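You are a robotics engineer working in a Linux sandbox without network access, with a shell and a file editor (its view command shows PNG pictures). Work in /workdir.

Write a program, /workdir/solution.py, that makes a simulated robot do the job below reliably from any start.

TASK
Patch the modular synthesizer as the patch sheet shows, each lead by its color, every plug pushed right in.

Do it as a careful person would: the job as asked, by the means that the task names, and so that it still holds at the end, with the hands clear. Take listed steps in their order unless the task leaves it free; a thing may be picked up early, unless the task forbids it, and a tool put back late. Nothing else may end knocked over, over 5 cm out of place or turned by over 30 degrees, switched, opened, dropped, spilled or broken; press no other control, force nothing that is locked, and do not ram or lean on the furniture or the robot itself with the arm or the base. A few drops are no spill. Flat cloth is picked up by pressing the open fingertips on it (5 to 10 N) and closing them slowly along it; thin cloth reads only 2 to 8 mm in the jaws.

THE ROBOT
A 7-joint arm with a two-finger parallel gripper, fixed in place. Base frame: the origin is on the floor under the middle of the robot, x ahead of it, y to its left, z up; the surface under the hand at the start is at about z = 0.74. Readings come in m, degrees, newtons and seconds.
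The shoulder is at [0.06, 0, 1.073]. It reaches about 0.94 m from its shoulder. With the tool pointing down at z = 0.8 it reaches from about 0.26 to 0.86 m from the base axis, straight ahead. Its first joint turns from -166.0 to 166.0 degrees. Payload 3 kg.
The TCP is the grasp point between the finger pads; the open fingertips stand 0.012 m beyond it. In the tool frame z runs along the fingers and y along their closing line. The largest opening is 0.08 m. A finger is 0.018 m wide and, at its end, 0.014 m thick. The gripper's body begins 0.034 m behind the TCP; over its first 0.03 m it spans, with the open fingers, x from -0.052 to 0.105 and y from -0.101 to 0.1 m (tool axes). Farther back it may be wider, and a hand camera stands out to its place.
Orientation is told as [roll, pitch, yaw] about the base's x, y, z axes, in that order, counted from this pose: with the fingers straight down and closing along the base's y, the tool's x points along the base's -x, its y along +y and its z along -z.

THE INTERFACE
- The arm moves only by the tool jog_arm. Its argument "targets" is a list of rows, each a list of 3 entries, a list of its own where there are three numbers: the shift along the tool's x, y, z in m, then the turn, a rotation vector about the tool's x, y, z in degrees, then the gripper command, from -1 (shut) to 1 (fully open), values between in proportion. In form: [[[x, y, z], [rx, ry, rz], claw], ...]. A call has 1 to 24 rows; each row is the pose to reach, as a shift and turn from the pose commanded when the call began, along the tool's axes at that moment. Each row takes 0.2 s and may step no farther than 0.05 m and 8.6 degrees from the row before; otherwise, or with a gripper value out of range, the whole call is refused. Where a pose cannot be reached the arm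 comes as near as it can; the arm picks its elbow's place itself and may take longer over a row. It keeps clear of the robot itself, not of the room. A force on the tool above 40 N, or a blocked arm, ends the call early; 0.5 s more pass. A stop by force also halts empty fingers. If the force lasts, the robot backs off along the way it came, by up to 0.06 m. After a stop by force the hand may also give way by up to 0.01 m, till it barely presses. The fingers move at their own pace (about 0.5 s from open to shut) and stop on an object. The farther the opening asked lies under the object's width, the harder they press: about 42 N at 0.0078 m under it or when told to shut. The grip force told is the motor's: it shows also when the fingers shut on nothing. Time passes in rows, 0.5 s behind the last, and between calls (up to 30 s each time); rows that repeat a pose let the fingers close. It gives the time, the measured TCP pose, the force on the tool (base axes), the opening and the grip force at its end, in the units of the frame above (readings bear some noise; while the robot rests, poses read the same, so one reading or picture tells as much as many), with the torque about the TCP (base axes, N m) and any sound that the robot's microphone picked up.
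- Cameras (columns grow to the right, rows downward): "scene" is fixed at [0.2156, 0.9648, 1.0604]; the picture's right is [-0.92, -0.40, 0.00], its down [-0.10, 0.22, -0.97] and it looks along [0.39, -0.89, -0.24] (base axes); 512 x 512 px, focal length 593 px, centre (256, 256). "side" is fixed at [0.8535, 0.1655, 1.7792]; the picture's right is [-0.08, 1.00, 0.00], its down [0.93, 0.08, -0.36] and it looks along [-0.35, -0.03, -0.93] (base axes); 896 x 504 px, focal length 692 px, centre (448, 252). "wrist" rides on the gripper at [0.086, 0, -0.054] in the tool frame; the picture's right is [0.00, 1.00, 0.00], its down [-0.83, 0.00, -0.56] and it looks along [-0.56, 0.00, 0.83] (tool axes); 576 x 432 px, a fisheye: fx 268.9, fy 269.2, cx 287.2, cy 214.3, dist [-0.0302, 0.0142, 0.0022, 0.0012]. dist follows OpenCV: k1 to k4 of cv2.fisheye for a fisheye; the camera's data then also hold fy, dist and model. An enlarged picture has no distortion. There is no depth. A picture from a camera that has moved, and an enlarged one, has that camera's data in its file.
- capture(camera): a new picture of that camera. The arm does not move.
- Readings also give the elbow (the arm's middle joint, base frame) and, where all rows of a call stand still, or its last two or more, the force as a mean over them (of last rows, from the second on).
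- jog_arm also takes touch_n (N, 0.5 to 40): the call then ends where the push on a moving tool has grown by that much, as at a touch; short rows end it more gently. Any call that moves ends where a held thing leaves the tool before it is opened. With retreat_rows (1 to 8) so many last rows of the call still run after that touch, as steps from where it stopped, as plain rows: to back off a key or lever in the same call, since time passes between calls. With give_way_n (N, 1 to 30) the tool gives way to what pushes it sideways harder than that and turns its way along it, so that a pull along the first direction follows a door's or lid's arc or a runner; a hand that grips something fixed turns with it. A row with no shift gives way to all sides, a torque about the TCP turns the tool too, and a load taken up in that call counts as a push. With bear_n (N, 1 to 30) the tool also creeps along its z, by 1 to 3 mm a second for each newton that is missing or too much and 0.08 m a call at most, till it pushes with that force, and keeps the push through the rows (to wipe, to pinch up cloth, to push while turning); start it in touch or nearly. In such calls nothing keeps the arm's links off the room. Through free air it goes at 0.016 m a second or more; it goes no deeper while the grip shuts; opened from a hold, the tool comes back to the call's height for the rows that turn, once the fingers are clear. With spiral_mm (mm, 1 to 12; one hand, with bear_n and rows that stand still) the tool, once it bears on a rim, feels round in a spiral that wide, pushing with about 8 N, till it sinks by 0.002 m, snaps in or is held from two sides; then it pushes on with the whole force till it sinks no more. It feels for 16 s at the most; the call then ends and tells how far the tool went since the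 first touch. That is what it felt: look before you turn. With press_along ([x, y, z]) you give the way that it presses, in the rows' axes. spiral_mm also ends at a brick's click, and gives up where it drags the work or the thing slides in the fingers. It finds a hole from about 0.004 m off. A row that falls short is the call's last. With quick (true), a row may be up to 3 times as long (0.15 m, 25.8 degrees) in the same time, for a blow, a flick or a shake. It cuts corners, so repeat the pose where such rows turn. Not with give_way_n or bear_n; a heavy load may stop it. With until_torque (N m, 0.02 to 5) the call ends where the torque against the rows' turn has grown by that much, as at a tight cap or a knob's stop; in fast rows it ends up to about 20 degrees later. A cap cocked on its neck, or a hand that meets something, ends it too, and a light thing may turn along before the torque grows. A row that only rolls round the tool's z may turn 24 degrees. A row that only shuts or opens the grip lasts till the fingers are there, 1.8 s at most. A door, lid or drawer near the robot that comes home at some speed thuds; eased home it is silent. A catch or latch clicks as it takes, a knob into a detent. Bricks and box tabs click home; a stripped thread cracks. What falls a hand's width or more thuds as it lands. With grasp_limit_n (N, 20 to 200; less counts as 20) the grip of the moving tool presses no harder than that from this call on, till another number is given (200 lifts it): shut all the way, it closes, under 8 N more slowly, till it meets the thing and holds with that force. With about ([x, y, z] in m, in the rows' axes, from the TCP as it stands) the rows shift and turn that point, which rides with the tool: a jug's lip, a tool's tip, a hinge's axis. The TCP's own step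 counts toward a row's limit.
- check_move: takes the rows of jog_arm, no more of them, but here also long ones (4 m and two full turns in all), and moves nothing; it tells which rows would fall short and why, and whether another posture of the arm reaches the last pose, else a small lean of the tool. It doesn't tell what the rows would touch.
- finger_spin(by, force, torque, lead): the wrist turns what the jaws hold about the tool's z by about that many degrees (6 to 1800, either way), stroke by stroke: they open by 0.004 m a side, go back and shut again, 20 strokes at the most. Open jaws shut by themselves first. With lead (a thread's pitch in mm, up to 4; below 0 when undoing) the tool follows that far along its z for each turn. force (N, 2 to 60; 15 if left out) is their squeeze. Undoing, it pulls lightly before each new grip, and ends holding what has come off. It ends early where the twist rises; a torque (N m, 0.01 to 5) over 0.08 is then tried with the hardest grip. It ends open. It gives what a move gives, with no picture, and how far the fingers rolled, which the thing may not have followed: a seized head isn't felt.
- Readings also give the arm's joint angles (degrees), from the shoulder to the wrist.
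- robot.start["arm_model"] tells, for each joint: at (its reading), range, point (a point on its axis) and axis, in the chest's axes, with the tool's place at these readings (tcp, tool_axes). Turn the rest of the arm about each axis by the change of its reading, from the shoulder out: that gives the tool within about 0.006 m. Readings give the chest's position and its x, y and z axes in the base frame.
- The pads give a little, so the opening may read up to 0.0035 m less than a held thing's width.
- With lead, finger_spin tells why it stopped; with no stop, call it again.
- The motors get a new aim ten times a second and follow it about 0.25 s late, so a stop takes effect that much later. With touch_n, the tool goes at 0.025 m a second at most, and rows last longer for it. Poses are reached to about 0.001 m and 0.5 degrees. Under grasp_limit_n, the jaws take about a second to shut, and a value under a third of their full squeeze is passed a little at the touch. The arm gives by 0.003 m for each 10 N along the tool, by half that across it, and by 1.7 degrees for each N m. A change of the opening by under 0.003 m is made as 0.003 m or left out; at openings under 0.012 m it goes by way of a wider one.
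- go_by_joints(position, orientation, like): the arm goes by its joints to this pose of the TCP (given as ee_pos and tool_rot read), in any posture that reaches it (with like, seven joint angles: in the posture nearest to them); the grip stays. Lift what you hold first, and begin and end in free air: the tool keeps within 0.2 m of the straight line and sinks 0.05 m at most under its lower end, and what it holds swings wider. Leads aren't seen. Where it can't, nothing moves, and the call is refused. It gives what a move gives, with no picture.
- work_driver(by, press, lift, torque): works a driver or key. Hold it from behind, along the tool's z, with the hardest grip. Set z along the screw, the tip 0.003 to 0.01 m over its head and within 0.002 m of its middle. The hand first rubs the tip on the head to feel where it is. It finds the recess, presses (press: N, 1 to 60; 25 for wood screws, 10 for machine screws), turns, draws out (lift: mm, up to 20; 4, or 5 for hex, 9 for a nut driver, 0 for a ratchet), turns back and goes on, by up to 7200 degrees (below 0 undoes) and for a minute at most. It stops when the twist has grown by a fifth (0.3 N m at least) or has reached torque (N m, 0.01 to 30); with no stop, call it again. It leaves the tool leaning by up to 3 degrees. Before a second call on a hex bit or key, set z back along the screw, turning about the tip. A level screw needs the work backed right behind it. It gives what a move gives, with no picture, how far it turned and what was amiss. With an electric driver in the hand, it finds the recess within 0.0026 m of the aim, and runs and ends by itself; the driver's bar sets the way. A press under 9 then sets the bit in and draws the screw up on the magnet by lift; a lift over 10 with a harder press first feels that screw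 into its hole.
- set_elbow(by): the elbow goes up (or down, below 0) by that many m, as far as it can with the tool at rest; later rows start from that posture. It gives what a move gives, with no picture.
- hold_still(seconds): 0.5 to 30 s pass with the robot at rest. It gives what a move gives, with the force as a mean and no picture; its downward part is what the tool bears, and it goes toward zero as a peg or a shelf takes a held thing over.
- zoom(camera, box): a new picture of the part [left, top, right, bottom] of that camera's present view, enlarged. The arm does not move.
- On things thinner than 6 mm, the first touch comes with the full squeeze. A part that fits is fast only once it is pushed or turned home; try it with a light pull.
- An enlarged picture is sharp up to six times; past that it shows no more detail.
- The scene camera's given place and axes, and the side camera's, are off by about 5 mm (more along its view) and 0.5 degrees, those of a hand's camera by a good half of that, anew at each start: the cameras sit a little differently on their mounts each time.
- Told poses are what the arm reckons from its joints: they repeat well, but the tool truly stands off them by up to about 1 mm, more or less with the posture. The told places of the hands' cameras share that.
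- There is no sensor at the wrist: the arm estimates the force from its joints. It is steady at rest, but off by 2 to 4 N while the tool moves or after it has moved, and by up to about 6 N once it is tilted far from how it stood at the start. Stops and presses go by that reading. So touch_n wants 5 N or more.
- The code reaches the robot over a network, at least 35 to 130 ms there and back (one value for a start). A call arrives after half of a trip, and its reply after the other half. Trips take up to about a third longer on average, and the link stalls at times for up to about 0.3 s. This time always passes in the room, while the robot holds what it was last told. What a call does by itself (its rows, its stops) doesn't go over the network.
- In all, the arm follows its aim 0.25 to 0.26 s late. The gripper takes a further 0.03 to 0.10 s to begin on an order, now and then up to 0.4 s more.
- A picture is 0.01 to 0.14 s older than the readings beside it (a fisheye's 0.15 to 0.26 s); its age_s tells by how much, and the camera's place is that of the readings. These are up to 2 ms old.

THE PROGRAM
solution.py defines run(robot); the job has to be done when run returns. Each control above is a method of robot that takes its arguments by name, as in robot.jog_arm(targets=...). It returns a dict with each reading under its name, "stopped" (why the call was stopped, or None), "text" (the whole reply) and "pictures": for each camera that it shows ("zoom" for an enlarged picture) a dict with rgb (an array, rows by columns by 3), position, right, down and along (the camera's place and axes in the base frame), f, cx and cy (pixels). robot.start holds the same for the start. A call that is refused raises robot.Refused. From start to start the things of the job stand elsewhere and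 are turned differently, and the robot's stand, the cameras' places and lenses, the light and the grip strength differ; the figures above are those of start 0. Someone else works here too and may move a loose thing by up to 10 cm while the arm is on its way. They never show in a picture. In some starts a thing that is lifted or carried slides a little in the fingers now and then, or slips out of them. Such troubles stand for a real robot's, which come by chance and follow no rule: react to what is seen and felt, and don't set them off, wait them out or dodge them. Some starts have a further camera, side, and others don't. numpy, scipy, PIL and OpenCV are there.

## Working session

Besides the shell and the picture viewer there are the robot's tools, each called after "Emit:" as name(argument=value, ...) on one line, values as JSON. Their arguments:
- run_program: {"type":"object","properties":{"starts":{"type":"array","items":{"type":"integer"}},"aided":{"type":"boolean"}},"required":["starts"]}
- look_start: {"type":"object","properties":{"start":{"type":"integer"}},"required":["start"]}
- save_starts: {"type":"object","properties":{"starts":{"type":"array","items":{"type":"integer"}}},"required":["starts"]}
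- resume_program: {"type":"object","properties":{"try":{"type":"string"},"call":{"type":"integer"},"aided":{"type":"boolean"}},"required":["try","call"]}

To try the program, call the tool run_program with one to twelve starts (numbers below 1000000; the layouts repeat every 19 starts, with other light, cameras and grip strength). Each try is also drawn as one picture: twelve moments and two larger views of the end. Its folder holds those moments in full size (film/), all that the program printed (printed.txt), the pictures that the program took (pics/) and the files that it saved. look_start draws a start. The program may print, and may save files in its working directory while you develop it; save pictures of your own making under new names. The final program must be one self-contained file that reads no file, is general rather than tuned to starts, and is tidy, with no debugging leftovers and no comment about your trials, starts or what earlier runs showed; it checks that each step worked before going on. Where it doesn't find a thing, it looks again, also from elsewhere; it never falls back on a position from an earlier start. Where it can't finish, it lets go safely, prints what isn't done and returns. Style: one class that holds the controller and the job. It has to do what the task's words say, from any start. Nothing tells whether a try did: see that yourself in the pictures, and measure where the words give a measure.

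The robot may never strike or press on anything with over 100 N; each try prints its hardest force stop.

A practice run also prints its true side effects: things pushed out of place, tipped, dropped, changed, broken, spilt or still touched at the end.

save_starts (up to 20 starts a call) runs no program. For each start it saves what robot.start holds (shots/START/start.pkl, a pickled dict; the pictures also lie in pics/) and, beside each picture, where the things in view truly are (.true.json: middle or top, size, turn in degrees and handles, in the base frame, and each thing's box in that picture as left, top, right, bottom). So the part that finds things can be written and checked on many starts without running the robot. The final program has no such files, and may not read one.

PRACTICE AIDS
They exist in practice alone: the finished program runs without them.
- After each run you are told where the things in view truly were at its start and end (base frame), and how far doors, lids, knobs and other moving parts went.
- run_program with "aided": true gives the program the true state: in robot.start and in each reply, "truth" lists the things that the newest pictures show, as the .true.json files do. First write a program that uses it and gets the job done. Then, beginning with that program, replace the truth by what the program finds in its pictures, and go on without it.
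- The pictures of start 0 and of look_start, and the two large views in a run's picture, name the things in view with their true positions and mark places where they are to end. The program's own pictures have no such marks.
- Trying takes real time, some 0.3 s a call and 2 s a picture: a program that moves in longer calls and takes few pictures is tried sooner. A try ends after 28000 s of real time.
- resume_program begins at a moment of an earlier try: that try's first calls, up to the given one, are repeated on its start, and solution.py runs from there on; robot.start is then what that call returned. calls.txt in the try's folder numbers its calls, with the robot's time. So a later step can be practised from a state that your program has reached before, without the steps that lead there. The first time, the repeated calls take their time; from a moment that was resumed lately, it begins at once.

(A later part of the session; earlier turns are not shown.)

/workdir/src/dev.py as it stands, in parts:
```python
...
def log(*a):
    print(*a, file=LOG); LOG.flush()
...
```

```bash
cd /workdir; cat src/p5_hand.py src/p6_insert.py
```

```text
    # ------------------------------------------------------------------ taking and laying plugs

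    def middle(self, plug):
        return plug[0] + self.HOLD * plug[1]

    def tail(self, plug):
        return plug[0] + self.TAIL * plug[1]

    def lying(self, middle, heading):
        """A plug that lies on the table with its tail toward the heading."""
        axis = self.level(heading)
        return np.r_[middle[:2], self.table_z + self.BARREL] - self.HOLD * axis, axis

    def grasp_pose(self, plug, lean, roll=0.0, flip=False):
        """The tool pose that takes a plug as low on the pads as a table under it would allow."""
        heading = np.arctan2(plug[1][1], plug[1][0])
        tilt = Rotation.from_rotvec(np.arcsin(plug[1][2]) * self.level(heading - np.pi / 2)).as_matrix()
        heading += np.pi * flip
        height = 0.012 * np.cos(lean) + 0.009 * abs(np.sin(lean)) + 0.018 * abs(roll) - 0.0048
        axes = Rotation.from_rotvec(roll * self.level(heading)).as_matrix() @ self.attitude(heading, lean)
        return self.middle(plug) + tilt @ (height * self.UP + 0.003 * np.sin(lean) * self.level(heading)), tilt @ axes

    def above(self, pose, height):
        return pose[0] + height * self.UP, pose[1]

    def is_free(self, poses, margin=0.003):
        return min(self.hand_clearance(*pose) for pose in poses) > margin

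    def in_steps(self, poses, step=0.11, turn=0.6):
        """The poses with others between them, near enough for nearly straight moves by joints."""
        return poses[:1] + [part for pair in zip(poses, poses[1:]) for part in self.between(*pair, step, turn)]

    def look_again(self, colour, plug, spread):
        """The plug's pose as the camera sees it now, or None if it is not near there."""
        picture = self.zoom(plug[0] + np.outer((-0.022, 0.048), plug[1]))
        seen, share = self.fit_plug([picture], colour, plug, spread)
        self.hook(colour, picture, plug, seen, share)
        if share < 0.6 or np.linalg.norm(self.middle(seen) - self.middle(plug)) > 0.012:
            return None
        if abs(self.middle(seen)[2] - self.table_z - self.BARREL) < 0.002 and abs(seen[1][2]) < 0.07:
            return self.lying(self.middle(seen), np.arctan2(seen[1][1], seen[1][0]))
        return seen

    def take(self, colour, plug, grasp, joints):
        """Goes over a plug, looks at it again, and grips it; returns the plug as it lay."""
        self.set_opening(0.05)
        self.travel(self.above(self.grasp_pose(plug, *grasp), self.OVER), joints)
        self.settle()
        seen = self.look_again(colour, plug, (0.004, 0.004, 0.0003, 0.15, 0.01))
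        if not seen and self.case_distance(self.middle(plug)) > 0.06:
            raise self.Trouble("the plug was no longer where it had been")
        plug = seen or plug
        goal = self.grasp_pose(plug, *grasp)
        self.opening = self.GAP
        self.jog(*self.above(goal, 0.025), rest=2)
        self.jog(*goal, step=0.003, rest=2, touch_n=8)
        if np.linalg.norm(self.pose[0] - goal[0]) > 0.004:
            raise self.Trouble("something was under the fingers")
        plug = self.look_again(colour, plug, (0.004, 0.002, 0.0003, 0.1, 0.01)) or plug
        goal = self.grasp_pose(plug, *grasp)
        if np.linalg.norm(self.pose[0] - goal[0]) > 0.002:
            self.jog(*goal, step=0.003, rest=2, touch_n=8)
        self.set_opening(0.0)
        self.trail = [(self.pose, self.joints)]
        if not 0.008 < self.state["opening"] < 0.018:
            raise self.Trouble("the fingers did not get the plug")
        return plug

    def lay_down(self, pose):
        """Lowers the held plug to a pose, or till it touches, and lets go."""
        self.jog(*self.above(pose, 0.018))
        self.jog(*self.above(pose, 0.001), step=0.003, touch_n=7)
        self.set_opening(self.GAP)
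        self.trail = []
        self.jog(self.pose[0] + self.OVER * self.UP)

    def route(self, start, end):
        """The points of a way over the table that leads round the front corners of the case."""
        gaps = self.case_distance(np.linspace(start, end, 20))
        if gaps[0] < 0 or gaps.min() > min(0.05, gaps[0] - 0.002, gaps[-1] - 0.002):
            return [start, end]
        v = max(self.to_panel(np.array([start, end]))[:, 1], key=abs)
        return [start, np.r_[self.from_panel(-0.15, np.sign(v) * 0.26)[:2], start[2]], end]

    def parking_spots(self, picture, colour, near, other):
        """Free places for a plug from which it can be taken for pushing in, the nearest first."""
        points, rgb, seen = self.top_view(picture, self.from_panel(-0.1, 0), 0.6, 0.002)
        taken = np.any([self.colour_mask(rgb, each, 1) for each in self.HUES if each != colour], axis=0)
        room = ndimage.distance_transform_edt(~(taken & seen & (self.case_distance(points) > 0.005))) * 0.002
        points, room = points[::3, ::3].reshape(-1, 3), room[::3, ::3].ravel()
        costs = (np.linalg.norm(points - near, axis=1) + 5 * np.maximum(0, 0.04 - room)
                 + 3 * np.maximum(0, 0.06 - self.from_edge(points))
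                 + 5 * np.maximum(0, 0.125 - self.case_distance(points))
                 + 5 * np.maximum(0, 0.06 - np.linalg.norm(points - other, axis=1))
                 + 2 * np.maximum(0, self.to_panel(points)[:, 0] + 0.06)
                 + 3 * np.maximum(0, np.hypot(*points.T[:2]) - 0.68))
        spots = []
        for point in points[np.argsort(costs)[:1500]]:
            if len(spots) < 5 and self.from_edge(point) > 0.015 and all(
                    np.linalg.norm(point - spot) > 0.04 for spot in spots):
                spots.append(point)
        return [self.lying(spot, self.case[3]) for spot in spots]

    def plan_shift(self, plug, spot, pull=None):
        """A grasp and a way that take a plug to a spot, first pulling it by a given shift; or None."""
        for roll, lean, flip in itertools.product((0, 0.14, -0.14), (0, 0.35, -0.3, 0.7, 1.1), (False, True)):
            start = self.grasp_pose(plug, lean, roll, flip)
            end = self.above(self.grasp_pose(spot, min(lean, 0.75), roll, flip), 0.028 * np.sin(max(0, lean - 0.75)))
            if not self.is_free([start, end]):
                continue
            poses = [self.above(start, 0.04)] if pull is None else self.in_steps(
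                [self.above(start, 0.012), (start[0] + pull, start[1])], 0.06)
            way = self.route(poses[-1][0], np.r_[end[0][:2], max(start[0][2], end[0][2]) + 0.04])
            poses += self.in_steps([(point, start[1]) for point in way[:-1]] + [(way[-1], end[1])])[1:]
            if self.is_free(poses):
                course, room = self.plan([self.above(start, self.OVER), start, *poses, end])
                if room > (0.1 if pull is None else 0.2):
                    return (lean, roll, flip), course[0], poses, course[2:-1], end
        return None

    def shift(self, colour, plug, spots, pull=None):
        """Carries a plug to the first of the spots to which there is a way; tells whether there was one."""
        way = next(filter(None, (self.plan_shift(plug, spot, pull) for spot in spots)), None)
        if way:
            grasp, joints, poses, course, end = way
            self.take(colour, plug, grasp, joints)
            self.jog(self.pose[0] + (poses[0][0][2] - self.pose[0][2]) * self.UP)
            self.carry(poses[1:], course[1:])
            self.lay_down(end)
            self.last_seen[colour] = (self.middle(plug) + 2 * end[0]) / 3
        return bool(way)

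    # ------------------------------------------------------------------ pushing plugs in

    def first_way(self, grasp, lean, jack, side):
        """The way for a lead's first plug: it lifts the lead and lands the other plug before the case."""
        height = self.table_z + self.HANG
        over = np.r_[self.from_panel(-0.215, self.JACKS[jack][1] + 0.03 * side)[:2], height]
        points = self.route(np.r_[grasp[0][:2], height], over)
        axes = self.attitude(self.case[3], lean)
        return [self.above(grasp, 0.04), (points[0], grasp[1])] + [(point, axes) for point in points[1:]]

    def second_way(self, grasp, axes, jack, first):
        """The way for a lead's second plug: up and back, so that the loop comes to lie behind the jacks."""
        u, v = self.JACKS[jack]
        between = (v + self.JACKS[first][1]) / 2
        back = max(b for b in (0.0, 0.03, 0.06) if b == 0 or self.is_free(
            [(self.from_panel(b, between, 0.11), axes)], 0.05))
        return [self.above(grasp, 0.04), self.above(grasp, 0.1), (self.from_panel(u, between, 0.18), axes),
                (self.from_panel(u + back, between, 0.13), axes)]

    def plan_insertion(self, plug, jack, first=None, side=0):
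        """A grasp and a way that take a plug to a jack, or None; first is the jack with the other plug."""
        best = (0.06, None)
        for lean, turn in itertools.product((0.66, 0.78), (0.0, 0.3, -0.3, 0.6, -0.6)):
            grasp = self.grasp_pose(plug, lean)
            tip = (plug[0] - self.PIN * plug[1] - grasp[0]) @ grasp[1]
            axes = self.attitude(self.case[3] + turn, lean - np.pi / 2)
            home = (self.from_panel(*self.JACKS[jack], -self.PIN) - axes @ tip, axes)
            if best[0] > 0.17 or not self.is_free([grasp]) or not self.is_free([home], 0.0):
                continue
            way = self.second_way(grasp, axes, jack, first) if first else self.first_way(grasp, lean, jack, side)
            poses = self.in_steps(way + [self.above(home, self.PIN + 0.035)])
            course, room = self.plan([home, *poses[::-1], grasp, self.above(grasp, self.OVER)])
            if room - 0.05 * abs(turn) > best[0] and self.is_free(poses):
                best = (room - 0.05 * abs(turn), ((lean,), course[-1], poses, course[-3:0:-1]))
        return best[1]

    def sight_hole(self, jack):
        """Where a jack is as seen from just above it; only errors across the line of sight show."""
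        hole = self.from_panel(*self.JACKS[jack])
        picture = self.zoom(hole + np.outer((-0.055, 0.055), self.panel_axes()[1]))
        seen = self.sight_jacks(picture, 0.006)
        if not seen:
            raise self.Trouble("the jacks were not where they had been")
        error = np.r_[np.median([seen[name] - self.JACKS[name] for name in seen], axis=0), 0] @ self.panel_axes()
        sight = self.unit(hole - picture["position"])
        return hole + error - (error @ sight) * sight

    def push_in(self, hole, tip):
        """Feels for the hole with the pin's tip, given in the tool frame, and pushes the plug home."""
        axes = self.pose[1]

        def tip_at():
            return self.pose[0] + self.pose[1] @ tip

        def move_tip(point, **options):
            return self.jog(self.pose[0] + point - tip_at(), axes, **options)

        for u, v in ((0, 0), (1.8, 0), (-1.8, 0), (3.6, 0), (-3.6, 0), (0.9, 1.5), (-0.9, -1.5), (-0.9, 1.5),
                     (0.9, -1.5), (5.4, 0), (-5.4, 0)):
            aim = hole + (v * axes[:, 1] - u * self.unit(axes[:, 0] * (1, 1, 0))) / 1000
            move_tip(aim + 0.004 * self.UP, step=0.015, rest=2)
            move_tip(aim + 0.003 * self.UP, rest=2)
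            move_tip(aim - 0.007 * self.UP, step=0.001, rest=2, touch_n=7)
            if tip_at()[2] < hole[2] - 0.0025:
                break
            self.jog(self.pose[0] + 0.006 * self.UP)
        else:
            return False
        for force in (25, 30):
            self.jog(self.pose[0] - 0.02 * self.UP, step=0.001, rest=2, touch_n=force)
            snapped = "heard" in self.state["text"]
            depth = hole[2] - tip_at()[2]
            self.jog(self.pose[0] + 0.00022 * max(0, self.state["wrist_force"][2] - 3) * self.UP, rest=2)
            if snapped and depth > self.PIN - 0.003:
                return True
        return depth > self.PIN - 0.001

    def insert(self, colour, plug, jack, way):
        """Takes a lying plug and pushes it into a jack."""
        grasp, joints, poses, course = way
        plug = self.take(colour, plug, grasp, joints)
        if self.state["opening"] > 0.0125:
            raise self.Trouble("the fingers got more than the plug")
        position, axes = self.pose
        front, axis = (plug[0] - position) @ axes * (1, 0, 1), self.unit(plug[1] @ axes * (1, 0, 1))
        self.jog(position + 0.04 * self.UP)
        self.carry(poses[1:], course[1:])
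        self.settle()
        hole = self.sight_hole(jack)
        position, axes = self.pose
        held = (position + axes @ front, axes @ axis)
        picture = self.zoom(held[0] + np.outer((-0.022, 0.046), held[1]))
        seen, share = self.fit_plug([picture], colour, held, (0.003, 0.001, 0.0001, 0.005, 0.002), axes[:, 1])
        tip = (seen[0] - self.PIN * seen[1] - position) @ axes
        self.hook(colour, picture, held, seen, share)
        if not self.push_in(hole, tip):
            self.jog(self.pose[0] + 0.05 * self.UP, step=0.005)
            raise self.Trouble("the plug did not go in")
        self.set_opening(self.GAP)
        self.seated[jack], self.trail = colour, []
        self.last_seen[colour] = self.from_panel(-0.14, self.JACKS[jack][1], -self.CASE_HEIGHT)
        position, axes = self.pose
        self.jog(position - 0.04 * axes[:, 2], step=0.01)
        self.settle()
        spot = self.from_panel(*self.JACKS[jack])
        self.proud = self.stands_in(self.zoom(spot + np.outer((-0.01, 0.05), self.UP)), colour, jack)
        self.jog(self.pose[0] - 0.02 * axes[:, 2] + 0.07 * self.UP)

    def hook(self, *a):
        pass
```

```bash
cd /workdir; cat src/p7_job.py src/p9_tail.py src/dev.py src/x0.py src/x3.py; cat lg.sh lg2.sh pf.sh
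```

```text
    # ------------------------------------------------------------------ the job

    def free_lead(self, colour, plugs, picture, caught):
        """Pulls a lead out from under the case by one of its plugs."""
        pinch, outward = caught
        plugs = sorted(plugs, key=lambda plug: np.linalg.norm(self.tail(plug) - pinch))
        for plug, other in zip(plugs, plugs[::-1]):
            enough = 0.35 - min(np.linalg.norm(self.tail(other) - pinch), 0.15)
            for length, rise, turn in itertools.product((enough, 0.2), (0.1, 0.5), (0, 0.4, -0.4, 0.8, -0.8)):
                way = Rotation.from_rotvec(turn * self.UP).apply(outward) * np.cos(rise) + self.UP * np.sin(rise)
                pull = pinch + length * way - self.tail(plug)
                goal = self.grasp_pose(plug, 0.0)
                if self.plan([(goal[0] + pull, goal[1])])[1] < 0.25:
                    continue
                spots = self.parking_spots(picture, colour, self.middle(plug) + pull * (1, 1, 0), self.middle(other))
                if self.shift(colour, plug, spots[:2], pull):
                    (self.free if length == enough or colour in self.pulled else self.pulled).add(colour)
                    return
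        self.free.add(colour)

    def begin_lead(self, colour, jacks):
        """One step toward a lead's first plug: frees the lead, lays a plug ready or pushes it in."""
        plugs, crowding, picture = self.find_plugs(colour, 2)
        caught = colour not in self.free and self.caught_at(picture, colour)
        if caught:
            return self.free_lead(colour, plugs, picture, caught)
        self.free.add(colour)
        choices = sorted(zip(plugs, plugs[::-1], crowding), key=lambda choice: (
            choice[2] - min(self.case_distance(self.middle(choice[0])), 0.12)))
        jacks = sorted(jacks, key=lambda name: self.JACKS[name][1])
        for plug, other, crowded in choices:
            left = np.cross(plug[1], self.middle(other) - self.middle(plug))[2] >= 0
            jack = jacks[0 if left else 1]
            way = crowded < 0.04 and self.plan_insertion(plug, jack, side=1 if left else -1)
            if way:
                return self.insert(colour, plug, jack, way)
        for plug, other, _ in choices:
            spots = self.parking_spots(picture, colour, self.middle(plug), self.middle(other))
            if self.shift(colour, plug, (spot for spot in spots if self.plan_insertion(spot, jacks[0]))):
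                return None
        raise self.Trouble("no way was found to take a plug")

    def finish_lead(self, colour, jacks):
        """One step toward a lead's second plug: lays it ready or pushes it in."""
        jack, first = sorted(jacks, key=lambda name: name in self.seated)
        (plug,), (crowded,), picture = self.find_plugs(colour, 1)
        way = crowded < 0.04 and self.plan_insertion(plug, jack, first)
        if way:
            return self.insert(colour, plug, jack, way)
        anchor = self.from_panel(*self.JACKS[first], -self.CASE_HEIGHT)
        spots = self.parking_spots(picture, colour, anchor - 0.18 * self.panel_axes()[0], anchor)
        if not self.shift(colour, plug, spots):
            raise self.Trouble("no way was found to take the plug")
        return None

    def recover(self):
        """Takes a held plug back to where it was picked up, and lifts the hand clear."""
        if self.trail and self.state["opening"] > 0.005:
            try:
                for pose, joints in self.trail[:0:-1]:
                    self.glide(pose, joints)
                self.lay_down(self.trail[0][0])
            except self.Trouble:
                self.jog(self.trail[0][0][0] + 0.01 * self.UP, step=0.01, touch_n=10)
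        self.trail = []
        self.set_opening(self.GAP)
        self.jog(np.r_[self.pose[0][:2], max(self.pose[0][2], self.table_z + 0.14)])

    def survey(self):
        """Finds the synthesizer, reads the sheet and notes where the leads lie."""
        self.find_case()
        self.calibrate()
        patch = self.read_sheet()
        for v in (0.33, -0.33):
            place = self.from_panel(-0.07, v, -self.CASE_HEIGHT)
            self.look_at(place, 0.36, self.case[3], 0.3)
            picture = self.capture()
            for colour in patch:
                spots = [spot for spot in self.plug_spots(picture, colour, place) if self.to_panel(spot)[0] < 0.08]
                if len(spots) >= 2:
                    self.last_seen[colour] = np.median(spots, axis=0)
        return patch

    def run(self):
        patch = self.survey()

        def rank(colour):
            row = min(self.JACKS[jack][0] for jack in patch[colour])
            return -row, abs(self.to_panel(self.last_seen.get(colour, self.case[:3]))[1])

        order = sorted(patch, key=rank)
        for colour in order:
            troubles = 0
            for _ in range(10):
                done = sum(jack in self.seated for jack in patch[colour])
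                if done == 2 or troubles == 3:
                    break
                try:
                    self.check_case()
                    if done == 0:
                        self.begin_lead(colour, patch[colour])
                    else:
                        self.finish_lead(colour, patch[colour])
                except (self.Trouble, self.robot.Refused) as trouble:
                    print(f"{colour} lead: {trouble}")
                    troubles += 1
                    self.recover()
        print(len(self.seated), "seated")


def run(robot):
    Patcher(robot).run()


# ======================= dev harness =======================
import time, pickle, traceback, json
LOG = open('log.txt', 'w')
def log(*a):
    print(*a, file=LOG); LOG.flush()
def r4(x, n=4): return np.round(np.asarray(x, float), n).tolist()
class Proxy:
    def __init__(s, robot):
        s._r = robot; s.start = robot.start; s.Refused = robot.Refused; s.n = 0; s.truth = None; s.t = 0
    def __getattr__(s, name):
        f = getattr(s._r, name)
        def g(**kw):
            s.n += 1
            try: o = f(**kw)
            except s.Refused as e:
                log(f'   [{s.n}] {name} REFUSED {e}'); s.n -= 1; raise
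            if 'truth' in o: s.truth = o['truth']
            s.t = o.get('t', s.t)
            if name in ('jog_arm', 'go_by_joints'):
                heard = [l for l in o['text'].split('\n') if l.startswith('heard')]
                log(f"   [{s.n}] {name[:3]} t{o['t']} p{o['ee_pos']} r{o['tool_rot']} F{o['wrist_force']} op{o['opening']} q{np.round(o['joint angles']).astype(int).tolist()}", (o['stopped'] or '')[:60], *heard)
            elif name in ('capture', 'zoom'):
                log(f'   [{s.n}] {name}')
            return o
        return g
def trace(name, show=lambda s, a, r: ''):
    f = getattr(Patcher, name)
    def g(s, *a, **k):
        t = time.process_time()
        try: r = f(s, *a, **k)
        except Patcher.Trouble as e:
            log(f'{name} TROUBLE {e}'); raise
        log(f'{name} {show(s, a, r)} ' + (f'cpu{time.process_time()-t:.0f}' if time.process_time()-t > 3 else ''))
        return r
    setattr(Patcher, name, g)
trace('fit_panel', lambda s, a, r: (r, [len(f) for _, f in a[0]], r4(s.case), r4(s.mount * 1000, 1)))
def pl(s, plug):
    a = plug[1] @ s.panel_axes().T
    return f"{np.round(s.to_panel(s.middle(plug)) * 1000).astype(int).tolist()} hd{np.degrees(np.arctan2(a[1], a[0])):.0f} tl{np.degrees(np.arcsin(a[2])):.0f}"
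def true_err(s, colour, plug):
    T = [t for t in (s.robot.truth or []) if t['name'] == colour + ' patch plug']
    if not T: return ''
    c = plug[0] + 0.0115 * plug[1]; t = min(T, key=lambda t: np.linalg.norm(t['centre'] - c))
    return f"err{r4((np.array(t['centre']) - c) @ s.panel_axes().T * 1000, 1)} T{90 - t.get('tilt', 0)}"
trace('find_plugs', lambda s, a, r: (a[0], [pl(s, p) + f' cr{c:.2f} ' + true_err(s, a[0], p) for p, c in zip(r[0], r[1])]))
trace('caught_at', lambda s, a, r: r and (r4(s.to_panel(r[0]), 3), r4(r[1] @ s.panel_axes().T, 2)))
trace('take', lambda s, a, r: (a[0], r4(a[2], 2), pl(s, r), true_err(s, a[0], r)))
trace('plan_insertion', lambda s, a, r: (pl(s, a[0]), a[1], r is not None))
trace('plan_shift', lambda s, a, r: (pl(s, a[0]), '->', pl(s, a[1]), len(a) > 2 and a[2] is not None and r4(a[2] @ s.panel_axes().T, 2), r and r4(r[0], 2)))
trace('push_in', lambda s, a, r: r)
trace('sight_hole', lambda s, a, r: (a[0], r4((s.to_panel(r) - np.r_[s.JACKS[a[0]], 0]) * 1000, 1)))
trace('stands_in', lambda s, a, r: (a[1:], r and round(float(r) * 1000, 2)))
trace('fit_either_way', lambda s, a, r: (len(a[0]), pl(s, r[0]), round(r[1], 2), true_err(s, a[1], r[0])))
trace('read_sheet', lambda s, a, r: len(r))
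trace('find_case', lambda s, a, r: r4(s.case))
for name in ('begin_lead', 'finish_lead'): trace(name, lambda s, a, r: '=' * 10)
DATA = []
def hook(s, colour, picture, guess, seen, share):
    log(' look' if s.opening else 'HELD', pl(s, seen), f'sh{share:.2f}', true_err(s, colour, seen))
    if s.robot.truth:
        DATA.append(dict(colour=colour, picture={k: v for k, v in picture.items() if k != colour}, guess=guess, seen=seen, pose=s.pose, opening=s.opening, white=s.white, mount=s.mount, case=s.case,
                         truth=[t for t in s.robot.truth if t['name'] == colour + ' patch plug']))
        pickle.dump(DATA, open('looks.pkl', 'wb'))
Patcher.hook = hook
def run(robot):
    s = Patcher(Proxy(robot))
    try: s.run()
    finally: log('END', s.robot.t, 'cpu', time.process_time())


def synth(s):
    s.robot.capture(camera='scene')
    t = [t for t in s.robot.truth if 'synth' in t['name']]
    return t and (np.round(s.to_panel(np.array(t[0]['centre'])) * 1000).astype(int).tolist(), round(t[0]['yaw'] + 90 - np.degrees(s.case[3])), t[0]['tilt'])
def run(robot):
    s = Patcher(Proxy(robot))
    s.find_case(); s.calibrate()
    T = [t for t in robot.start['truth'] + s.robot.truth if 'lead' in t['name']]
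    t = min(T, key=lambda t: s.case_distance(np.array(t['centre'])) + 0.3 * max(0, s.to_panel(np.array(t['centre']))[0]))
    side = np.sign(s.to_panel(np.array(t['centre']))[1])
    def note(w): log('UP', w, r4(s.to_panel(s.pose[0]) * 1000, 1), r4(np.array(s.state['wrist_force']) @ s.panel_axes().T, 1), s.state['opening'], synth(s), (s.state['stopped'] or '')[:40])
    def path(shifts):
        axes = s.pose[1]
        s.state = s.robot.jog_arm(targets=[[(np.array(d) @ s.panel_axes() @ axes).tolist(), [0, 0, 0], -1] for d in shifts])
    for kind, way, dv in (('top', 1, 0.012), ('top', -1, 0.012), ('front', 1, 0.008), ('front', -1, 0.008), ('top', 1, 0.005)):
        if kind == 'top':
            g = (s.from_panel(-0.02, side * 0.1975, 0.012), s.attitude(s.case[3]))
            course, room = s.plan([s.above(g, 0.05), g])
            s.set_opening(0.024); s.travel(s.above(g, 0.05), course[0])
            s.jog(*s.above(g, 0.01), rest=2); s.jog(*s.above(g, -0.006), step=0.001, rest=2, touch_n=6)
        else:
            g = (s.from_panel(-0.09, side * 0.1975, -0.012), s.attitude(s.case[3]))
            course, room = s.plan([s.above(g, 0.07), g])
            s.set_opening(0.024); s.travel(s.above(g, 0.07), course[0])
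            s.jog(*g, step=0.01, rest=2); s.jog(g[0] + 0.02 * s.panel_axes()[0], step=0.001, rest=2, touch_n=5)
        s.set_opening(0.0); note(kind + ' shut')
        n = int(round(0.042 / dv))
        path([(0, 0, 0.007), (0, 0, 0.014)] + [(0, way * side * 0.042 * k / n, 0.015) for k in range(1, n + 1)] + [(0, way * side * 0.042, 0.015), (0, way * side * 0.042, 0.006), (0, way * side * 0.04, 0.002)])
        note(f'moved {way}')
        s.set_opening(0.024); s.jog(s.pose[0] + 0.1 * s.UP); s.check_case()
#!/bin/bash
# lg.sh run_start  -> short log
grep -v '^   \[' runs/$1/log.txt | grep -v '^fit_panel\|^plan_ins\|^fit_either_way (1\|^caught_at None\|^read_sheet\|_lead ==\|_lead TROUBLE' | tr -d "'(),"  | cut -c1-${2:-170}
#!/bin/bash
./lg.sh $1 ${2:-150} | grep -v '^  tcp\|^ look\|^sight_hole\|^push_in True\|^fit_either' | sed 's/ err\[[^]]*\] T[-0-9]*//2'
#!/bin/bash
# pf.sh run_start  -> details of failed pushes
python3 - $1 <<'P'
import sys,re
L=open(f'runs/{sys.argv[1]}/log.txt').read().split('\n')
for i,l in enumerate(L):
    if l.startswith('push_in False'):
        j=max(k for k in range(i) if L[k].startswith('HELD'))
        print(L[j-2]); print(L[j]); 
        print(re.sub(r'q\[.*','',L[j+2]))
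        print(' | '.join(re.search(r'p(\[[^]]*\])',x).group(1).replace('0.','').replace(',','')+re.search(r'F\[[^]]*\]',x).group(0).replace(',','') for x in L[j:i] if 'stopped' in x))
P
```

View /workdir/view/lay.png

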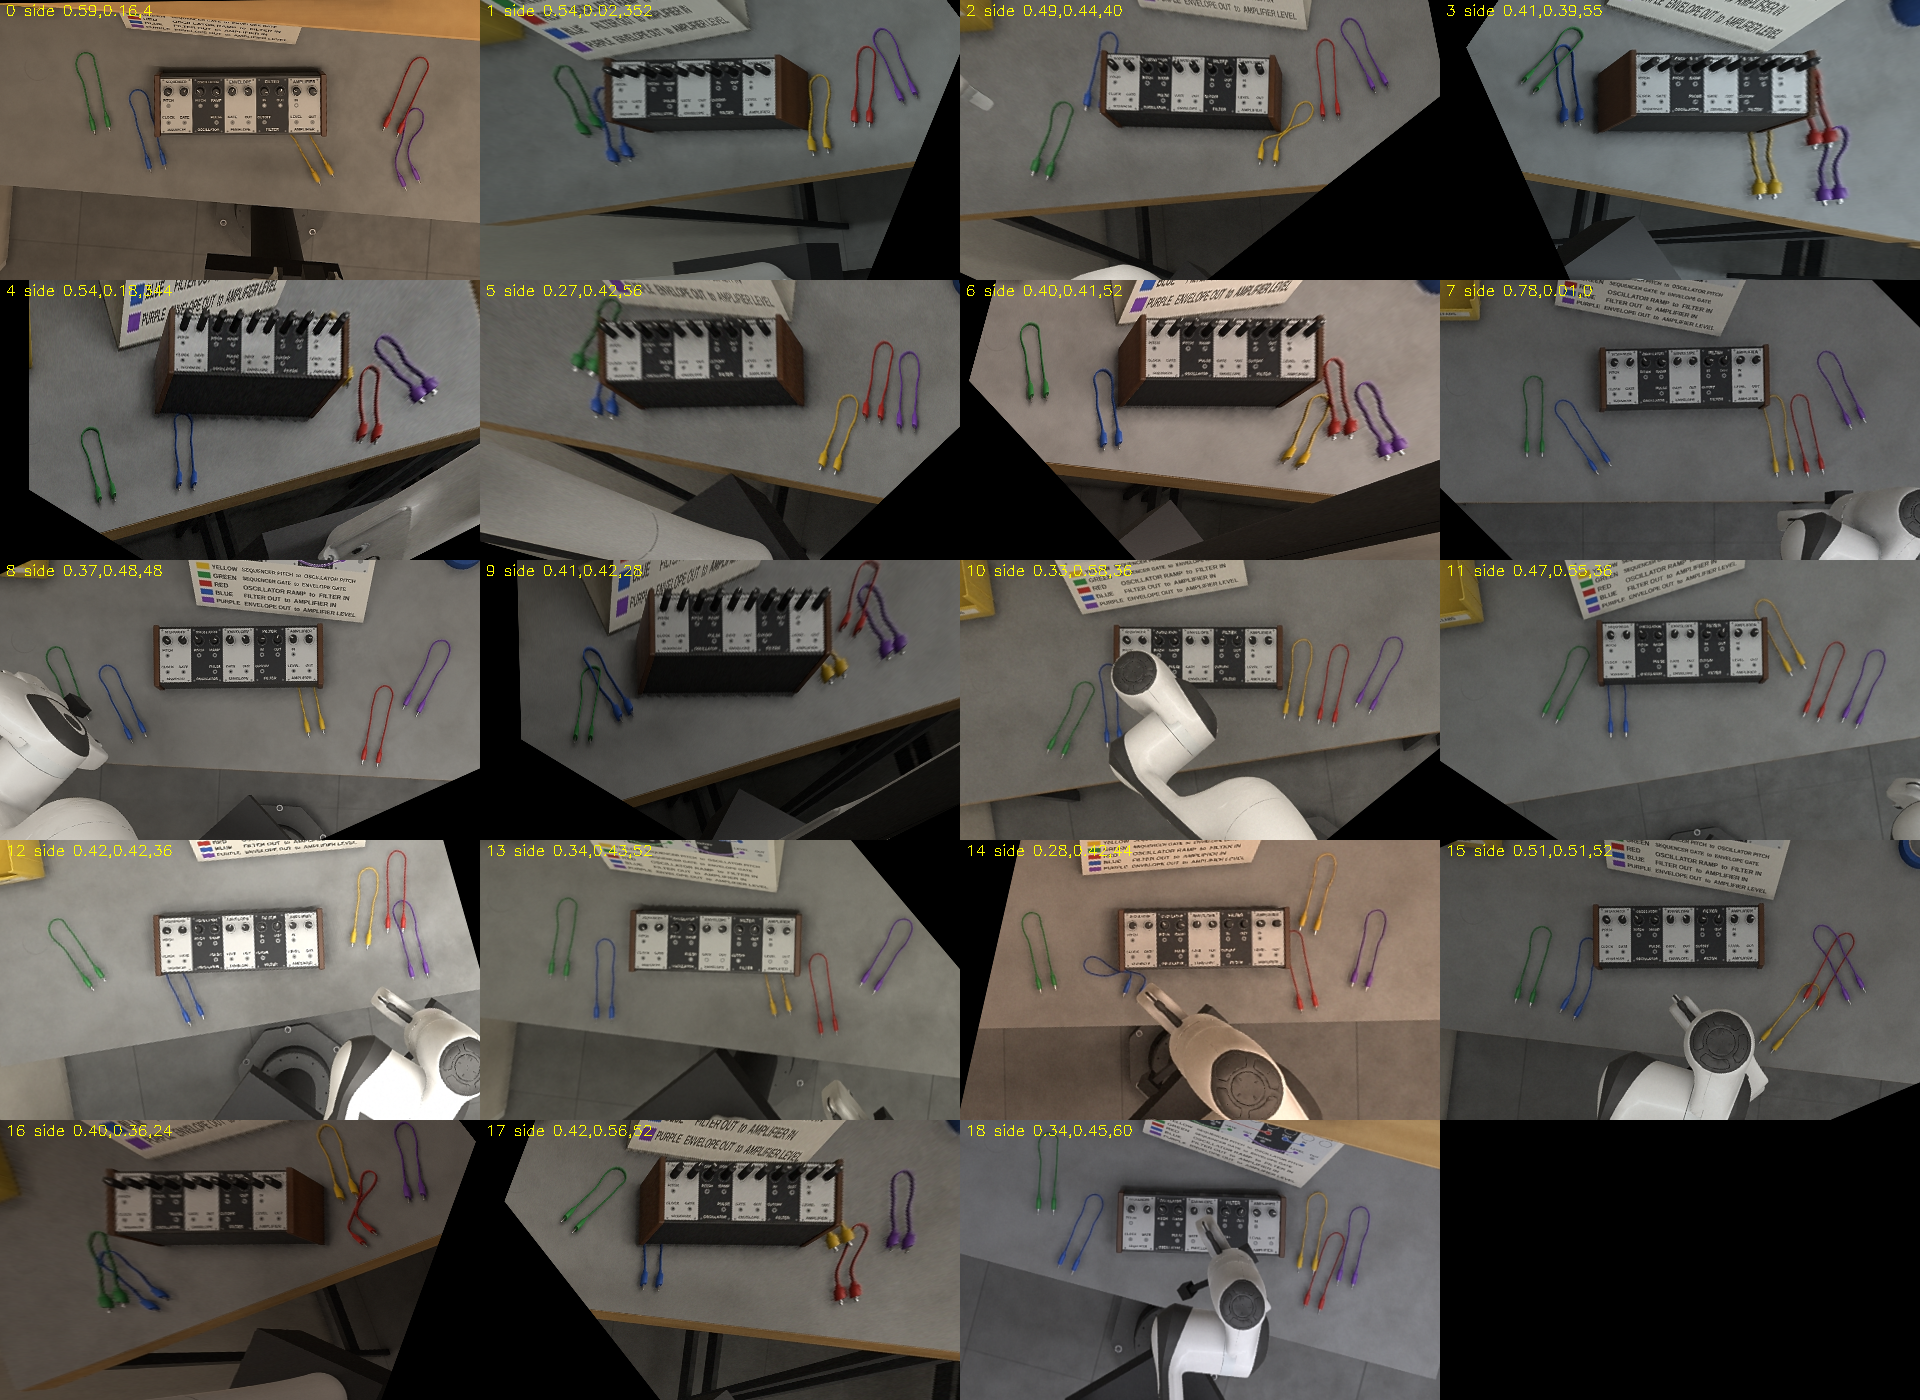

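```bash
cd /workdir; ls; ls runs | tail -40; ls runs/015_10 runs/015_10/film; cat off.py t13.py; ls shots | head -30
```

```text
__pycache__
ba.py
ba0.pkl
base.py
e1.py
e2.py
e3.py
e4.py
e5.py
e6.py
e7.py
kin.py
kin_body.py
lg.sh
lg2.sh
lk.py
main.py
mk.sh
montage.py
off.py
pf.sh
pics
runs
shots
solution.py
src
start0
synths.pkl
t1.py
t10.py
t11.py
t12.py
t13.py
t14.py
t15.py
t2.py
t3.py
t4.py
t5.py
t6.py
t7.py
t8.py
t9.py
view
009_start0
010_start0
010_start1
010_start11
010_start12
010_start14
010_start16
010_start2
010_start3
010_start4
010_start5
010_start7
010_start9
011_start7
012_start0
012_start7
013_start0
013_start7
014_start0
014_start7
015_start1
015_start10
015_start11
015_start2
015_start3
015_start4
015_start5
015_start6
015_start8
015_start9
016_start11
017_start11
017_start12
017_start17
017_start8
018_start12
019_start12
020_start12
020_start8
021_start12
import pickle, sys, time, json, glob, os
import numpy as np, cv2
from main import *
class Fake:
    class Refused(Exception): pass
    def __init__(s, start): s.start = start
def r4(x, n=4): return np.round(np.asarray(x, float), n).tolist()
def loadpic(path):
    d = json.load(open(path[:-4] + '.json')); d = {k: (np.array(v) if isinstance(v, list) else v) for k, v in d.items()}
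    d['rgb'] = cv2.imread(path)[..., ::-1].copy(); return d
from off import *
def load(n):
    d=pickle.load(open(f'runs/010_start{n}/survey.pkl','rb'))
    s=Patcher(Fake(d['start'])); s.case=np.array(d['case']); s.mount=np.array(d['mount']); s.table_z=s.case[2]-s.CASE_HEIGHT
    s.study_table(d['wide']); 
    s.sheet=s.find_sheet(d['sheetz']) if 'sheetz' in d else None
    return s,d
if __name__=='__main__':
    s,d=load(7)
    print(s.case, s.edge, s.sheet and s.to_panel(s.sheet[0]))
    plug=s.lying(s.from_panel(-0.193,-0.175),s.case[3])
    grasp=s.grasp_pose(plug,s.TILT)
    print('grasp',grasp[0],s.hand_clearance(*grasp))
    tip=(plug[0]-s.PIN*plug[1]-grasp[0])@grasp[1]; print('tip',tip)
    for jack in s.JACKS:
        u,v=s.JACKS[jack]
        axes=s.attitude(s.case[3],s.TILT-np.pi/2)
        home=(s.from_panel(u,v,-s.PIN)-axes@tip,axes)
        t=time.time(); c,room=s.plan([home])
        print(jack,r4(home[0]),round(s.hand_clearance(*home),4),round(room,2),c and np.degrees(c[0]).round(), round(time.time()-t,2))
0
1
10
11
12
13
14
15
16
17
18
2
3
4
5
6
7
8
9ls: cannot access 'runs/015_10': No such file or directory
ls: cannot access 'runs/015_10/film': No such file or directory
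```

```bash
cd /workdir; python3 - <<'P'
import re,glob
rows=[]
for d in sorted(glob.glob('runs/01[45]_start*')):
    L=[l for l in open(d+'/log.txt').read().split('\n') if not l.startswith('   [')]
    cnt={}
    for i,l in enumerate(L):
        if l.startswith('stands_in'):
            c,j=re.search(r"'(\w+)', '([\w ]+)'",l).groups()
            cnt[c]=cnt.get(c,0)+1
            if cnt[c]==1:
                k=next((k for k in range(i,len(L)) if L[k].startswith('find_plugs')),None)
                if k is None: continue
                nxt=next((x for x in L[k+1:] if x.startswith(('take','finish_lead TR'))),'')
                pi=[x for x in L[k+1:k+3] if x.startswith('plan_insertion')]
                rows.append((j,d[-2:],re.sub(r' err.*','',L[k].split('[',1)[1] if '[' in L[k] else L[k]).replace("'",''),'direct' if pi and 'True' in pi[0] else ('FAIL' if 'TR' in nxt else 'shift')))
for r in sorted(rows): print(*r)
P
```

```text
AMPLIFIER LEVEL t0 [-98, -88, -23] hd-10 tl45 cr0.00 direct
AMPLIFIER LEVEL t2 [-106, -169, -30] hd50 tl32 cr0.00 direct
AMPLIFIER LEVEL t3 [-113, -22, -35] hd-52 tl19 cr0.00 shift
AMPLIFIER LEVEL t4 [-95, -78, -25] hd-41 tl41 cr0.00 shift
AMPLIFIER LEVEL t6 [-127, -11, -31] hd-32 tl27 cr0.00 direct
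AMPLIFIER LEVEL t7 [-101, -141, -26] hd34 tl39 cr0.00 direct
AMPLIFIER LEVEL t9 [-46, -219, -19] hd55 tl47 cr0.00 FAIL
ENVELOPE GATE t4 [-107, 114, -26] hd-24 tl37 cr0.00 direct
ENVELOPE GATE t6 [-106, 137, -28] hd-40 tl32 cr0.00 direct
ENVELOPE GATE t8 [-102, 133, -28] hd-46 tl35 cr0.00 shift
ENVELOPE OUT 10 [-131, -63, -31] hd4 tl30 cr0.00 direct
ENVELOPE OUT 11 [-126, -18, -29] hd-18 tl31 cr0.00 direct
ENVELOPE OUT t5 [-139, -31, -29] hd1 tl31 cr0.00 direct
ENVELOPE OUT t8 [-98, -22, -25] hd-16 tl44 cr0.00 direct
FILTER IN 10 [-117, 56, -29] hd-27 tl31 cr0.00 direct
FILTER IN 11 [-122, 56, -28] hd-12 tl34 cr0.00 direct
FILTER IN t2 [-97, -29, -25] hd28 tl43 cr0.01 direct
FILTER IN t6 [-108, 6, -26] hd12 tl39 cr0.00 direct
FILTER IN t7 [-112, 57, -29] hd-29 tl34 cr0.00 direct
FILTER IN t8 [-106, -31, -26] hd23 tl39 cr0.00 direct
FILTER IN t9 [-147, 53, -33] hd-11 tl25 cr0.00 direct
FILTER OUT 10 [-110, -131, -27] hd-18 tl38 cr0.00 direct
FILTER OUT t0 [-129, -104, -29] hd25 tl30 cr0.00 direct
FILTER OUT t2 [-115, -109, -28] hd-16 tl35 cr0.00 direct
FILTER OUT t3 [-130, -149, -29] hd4 tl31 cr0.00 direct
FILTER OUT t4 [-124, -187, -28] hd1 tl34 cr0.00 direct
FILTER OUT t5 [-110, -48, -26] hd-16 tl39 cr0.00 direct
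FILTER OUT t6 [-116, -155, -27] hd6 tl38 cr0.00 direct
FILTER OUT t7 [-104, -125, -25] hd-24 tl41 cr0.00 direct
FILTER OUT t8 [-103, -115, -26] hd-25 tl40 cr0.00 direct
FILTER OUT t9 [-123, -127, -30] hd20 tl31 cr0.00 direct
OSCILLATOR PITCH 10 [-112, 127, -27] hd7 tl38 cr0.00 direct
OSCILLATOR PITCH t2 [-80, 3, -24] hd54 tl46 cr0.05 FAIL
OSCILLATOR PITCH t3 [-110, 45, -29] hd39 tl32 cr0.00 direct
OSCILLATOR PITCH t4 [-109, 126, -26] hd25 tl38 cr0.00 direct
OSCILLATOR PITCH t6 [-101, 153, -25] hd20 tl41 cr0.00 direct
OSCILLATOR PITCH t7 [-113, 37, -27] hd-8 tl38 cr0.00 direct
OSCILLATOR PITCH t9 [-110, 131, -26] hd-0 tl38 cr0.00 direct
OSCILLATOR RAMP t0 [-117, 4, -30] hd30 tl29 cr0.00 direct
OSCILLATOR RAMP t3 [-118, -2, -29] hd15 tl33 cr0.00 direct
OSCILLATOR RAMP t5 [-104, 67, -25] hd17 tl41 cr0.00 direct
SEQUENCER GATE 10 [-116, 172, -28] hd-14 tl36 cr0.00 direct
SEQUENCER GATE 11 [-18, 239, -29] hd-45 tl33 cr0.08 shift
SEQUENCER GATE t2 [-120, 84, -29] hd16 tl32 cr0.19 shift
SEQUENCER GATE t3 [-28, 217, -21] hd-38 tl54 cr0.00 FAIL
SEQUENCER GATE t5 [-27, 216, -22] hd-37 tl50 cr0.00 FAIL
SEQUENCER GATE t7 [-109, 9, -30] hd41 tl29 cr0.00 direct
SEQUENCER PITCH 11 [-104, 124, -25] hd-19 tl41 cr0.00 direct
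SEQUENCER PITCH t0 [-118, 52, -31] hd38 tl27 cr0.00 direct
SEQUENCER PITCH t1 [-98, 178, -24] hd-58 tl39 cr0.00 FAIL
SEQUENCER PITCH t5 [-127, 119, -30] hd16 tl30 cr0.00 direct
```

```bash
cd /workdir; ls runs/015_start10 runs/015_start10/film; ls runs/015_start10/pics | wc -l; cat montage.py lk.py
```

```text
runs/015_start10:
calls.txt
film
film.png
log.txt
looks.pkl
pics
printed.txt
solution.py

runs/015_start10/film:
00_0s.png
01_38s.png
02_63s.png
03_100s.png
04_141s.png
05_200s.png
06_248s.png
07_341s.png
08_471s.png
09_612s.png
10_683s.png
11_787s.png
316
import sys, pickle
from PIL import Image
import numpy as np
def load(f):
    if f.endswith('.pkl'): return Image.fromarray(pickle.load(open(f,'rb'))['pic']['rgb'])
    return Image.open(f).convert('RGB')
out=sys.argv[1]; n=int(sys.argv[2]); sc=float(sys.argv[3]); ims=[load(f) for f in sys.argv[4:]]
ims=[i.resize((int(i.size[0]*sc),int(i.size[1]*sc)),Image.LANCZOS) for i in ims]
w=max(i.size[0] for i in ims); h=max(i.size[1] for i in ims)
M=Image.new('RGB',(w*n,h*((len(ims)+n-1)//n)))
for i,im in enumerate(ims): M.paste(im,((i%n)*w,(i//n)*h))
M.save(out)
import pickle,sys,numpy as np,cv2
from off import *
run=sys.argv[1]; idx=[int(a) for a in sys.argv[2:]]
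D=pickle.load(open(f'runs/{run}/looks.pkl','rb'))
H=[d for d in D if not d['opening']]
ims=[]
for i in (idx or range(len(H))):
    d=H[i]; ims.append(cv2.resize(d['picture']['rgb'][...,::-1],(400,400)))
while len(ims)%4: ims.append(ims[0]*0)
cv2.imwrite('view/lk.png',np.vstack([np.hstack(ims[i:i+4]) for i in range(0,len(ims),4)]))
```

View /workdir/runs/015_start10/film.png

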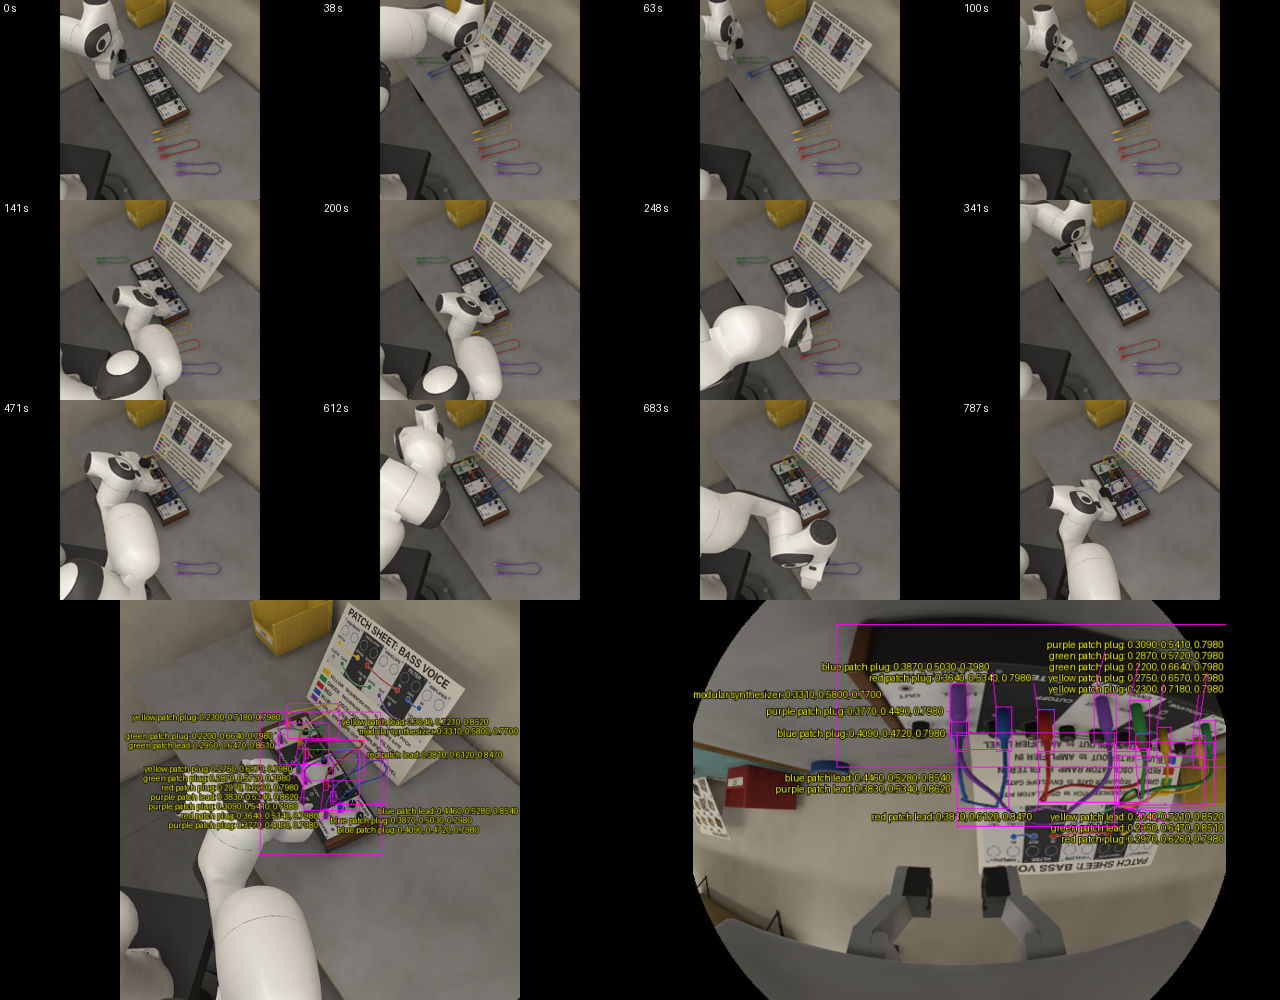

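```bash
cd /workdir; cat src/x2.py; grep -l 'CARRY\|carry' runs/*/log.txt; for r in 013_start7 012_start7; do grep -v '^   \[' runs/$r/log.txt | grep '^  tcp' | head -24 | cut -c1-150; echo; done
```

```text
_glide = Patcher.glide
def glide(s, pose, joints):
    _glide(s, pose, joints)
    if len(s.seated) < 3 and len(s.seated) % 2 == 0:
        s.robot.capture(camera='scene')
        T = [t for t in s.robot.truth if 'plug' in t['name']]
        if not T: return
        held = min(T, key=lambda t: np.linalg.norm(t['centre'] - s.pose[0]))
        log('  tcp', np.round(s.to_panel(s.pose[0]) * 1000).astype(int), [(np.round(s.to_panel(np.array(t['centre'])) * 1000).astype(int).tolist(), 90 - t.get('tilt', 0)) for t in T if t['name'] == held['name'] and t is not held])
Patcher.glide = glide
```

```bash
cd /workdir; for r in 015_start1 015_start4; do grep -n -m1 -B7 'no clear way' runs/$r/log.txt | cut -c1-220; echo; done; cat runs/015_start4/printed.txt | head
```

```text
356-   [342] go_ t451.8 p[0.2812, -0.0666, 0.8975] r[0.2, -11.6, -57.4] F[-0.1, 0.7, -0.9] op0.0799 q[7, -11, -6, 162, 154, -25, -98] 
357-   [344] zoom
358-fit_either_way (3, '[-108, -365, -41] hd-3 tl1', 1.0, 'err[0.4, 0.6, -0.1] T0') 
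359-find_plugs ('red', ['[-106, -328, -41] hd-6 tl0 cr0.00 err[0.4, 0.3, -0.2] T0', '[-108, -365, -41] hd-3 tl1 cr0.00 err[0.4, 0.6, -0.1] T0']) 
360-caught_at None 
361-plan_insertion ('[-106, -328, -41] hd-6 tl0', 'OSCILLATOR RAMP', True) 
362-   [345] jog t455.1 p[0.2813, -0.0668, 0.8974] r[0.2, -11.6, -57.4] F[-0.2, 0.7, -1.0] op0.0502 q[7, -11, -6, 162, 154, -25, -98] 
363:take TROUBLE there was no clear way for the arm

red lead: there was no clear way for the arm
red lead: there was no clear way for the arm
red lead: there was no clear way for the arm
purple lead: there was no clear way for the arm
purple lead: there was no clear way for the arm
purple lead: there was no clear way for the arm
7 seated
```

```bash
cd /workdir; for r in 013_start7 012_start7 013_start0 014_start7 014_start0; do echo $r; grep 'tcp' runs/$r/log.txt | head -14 | cut -c1-100; done; grep -n -m1 -B6 'no clear way' runs/015_start1/printed.txt; grep -n 'TROUBLE' runs/015_start1/log.txt | head; ls -la runs/015_start1/log.txt
```

```text
013_start7
012_start7
013_start0
014_start7
  tcp [-203  225   93] [([-188, 186, -40], 6)]
  tcp [-202  226  179] [([-189, 185, -35], 25)]
  tcp [-203  226  264] [([-190, 186, -27], 50)]
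  tcp [-206  139  263] [([-184, 176, -25], 57)]
  tcp [-209   50  263] [([-184, 158, -27], 49)]
  tcp [-212  -37  264] [([-153, 12, -25], 59)]
  tcp [-215 -125  263] [([-126, -136, -23], 71)]
  tcp [-147 -115  198] [([-114, -139, -29], 44)]
  tcp [ -79 -105  133] [([-111, -142, -30], 39)]
  tcp [-10 -95  67] [([-110, -133, -30], 40)]
  tcp [-203 -276  -19] [([-215, -270, -41], 0)]
  tcp [-190 -319  -17] [([-214, -271, -41], 0)]
  tcp [-178 -362  -15] [([-214, -278, -41], 0)]
  tcp [-166 -406  -13] [([-215, -285, -41], -1)]
014_start0
  tcp [-229 -203  -16] [([-169, -218, -41], 0)]
  tcp [-276 -225  -12] [([-169, -218, -41], 0)]
  tcp [-323 -246   -7] [([-182, -273, -41], 0)]
  tcp [-218 -255    9] [([-182, -268, -41], 0)]
  tcp [-232 -267   94] [([-178, -268, -40], 0)]
  tcp [-232 -267  179] [([-179, -271, -36], 21)]
  tcp [-233 -267  264] [([-183, -273, -26], 51)]
  tcp [-228 -165  264] [([-177, -236, -27], 45)]
  tcp [-224  -62  263] [([-146, -8, -23], 64)]
  tcp [-219   39  263] [([-142, 2, -26], 52)]
  tcp [-216  142  264] [([-145, 23, -27], 45)]
  tcp [-147  152  198] [([-129, 46, -34], 27)]
  tcp [-78 163 133] [([-124, 48, -33], 27)]
  tcp [-10 174  68] [([-121, 49, -33], 27)]
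4-blue lead: the jacks were not where they had been
5-blue lead: the jacks were not where they had been
6-blue lead: the plug did not go in
7-red lead: something was under the fingers
8-red lead: something was under the fingers
9-red lead: something was under the fingers
10:green lead: there was no clear way for the arm
176:begin_lead TROUBLE the plug did not go in
296:finish_lead TROUBLE no way was found to take the plug
319:finish_lead TROUBLE no way was found to take the plug
368:sight_hole TROUBLE the jacks were not where they had been
369:begin_lead TROUBLE the jacks were not where they had been
430:sight_hole TROUBLE the jacks were not where they had been
431:begin_lead TROUBLE the jacks were not where they had been
540:begin_lead TROUBLE the plug did not go in
585:take TROUBLE something was under the fingers
586:begin_lead TROUBLE something was under the fingers
-rw-r--r-- 1 agent agent 74240 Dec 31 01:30 runs/015_start1/log.txt
```

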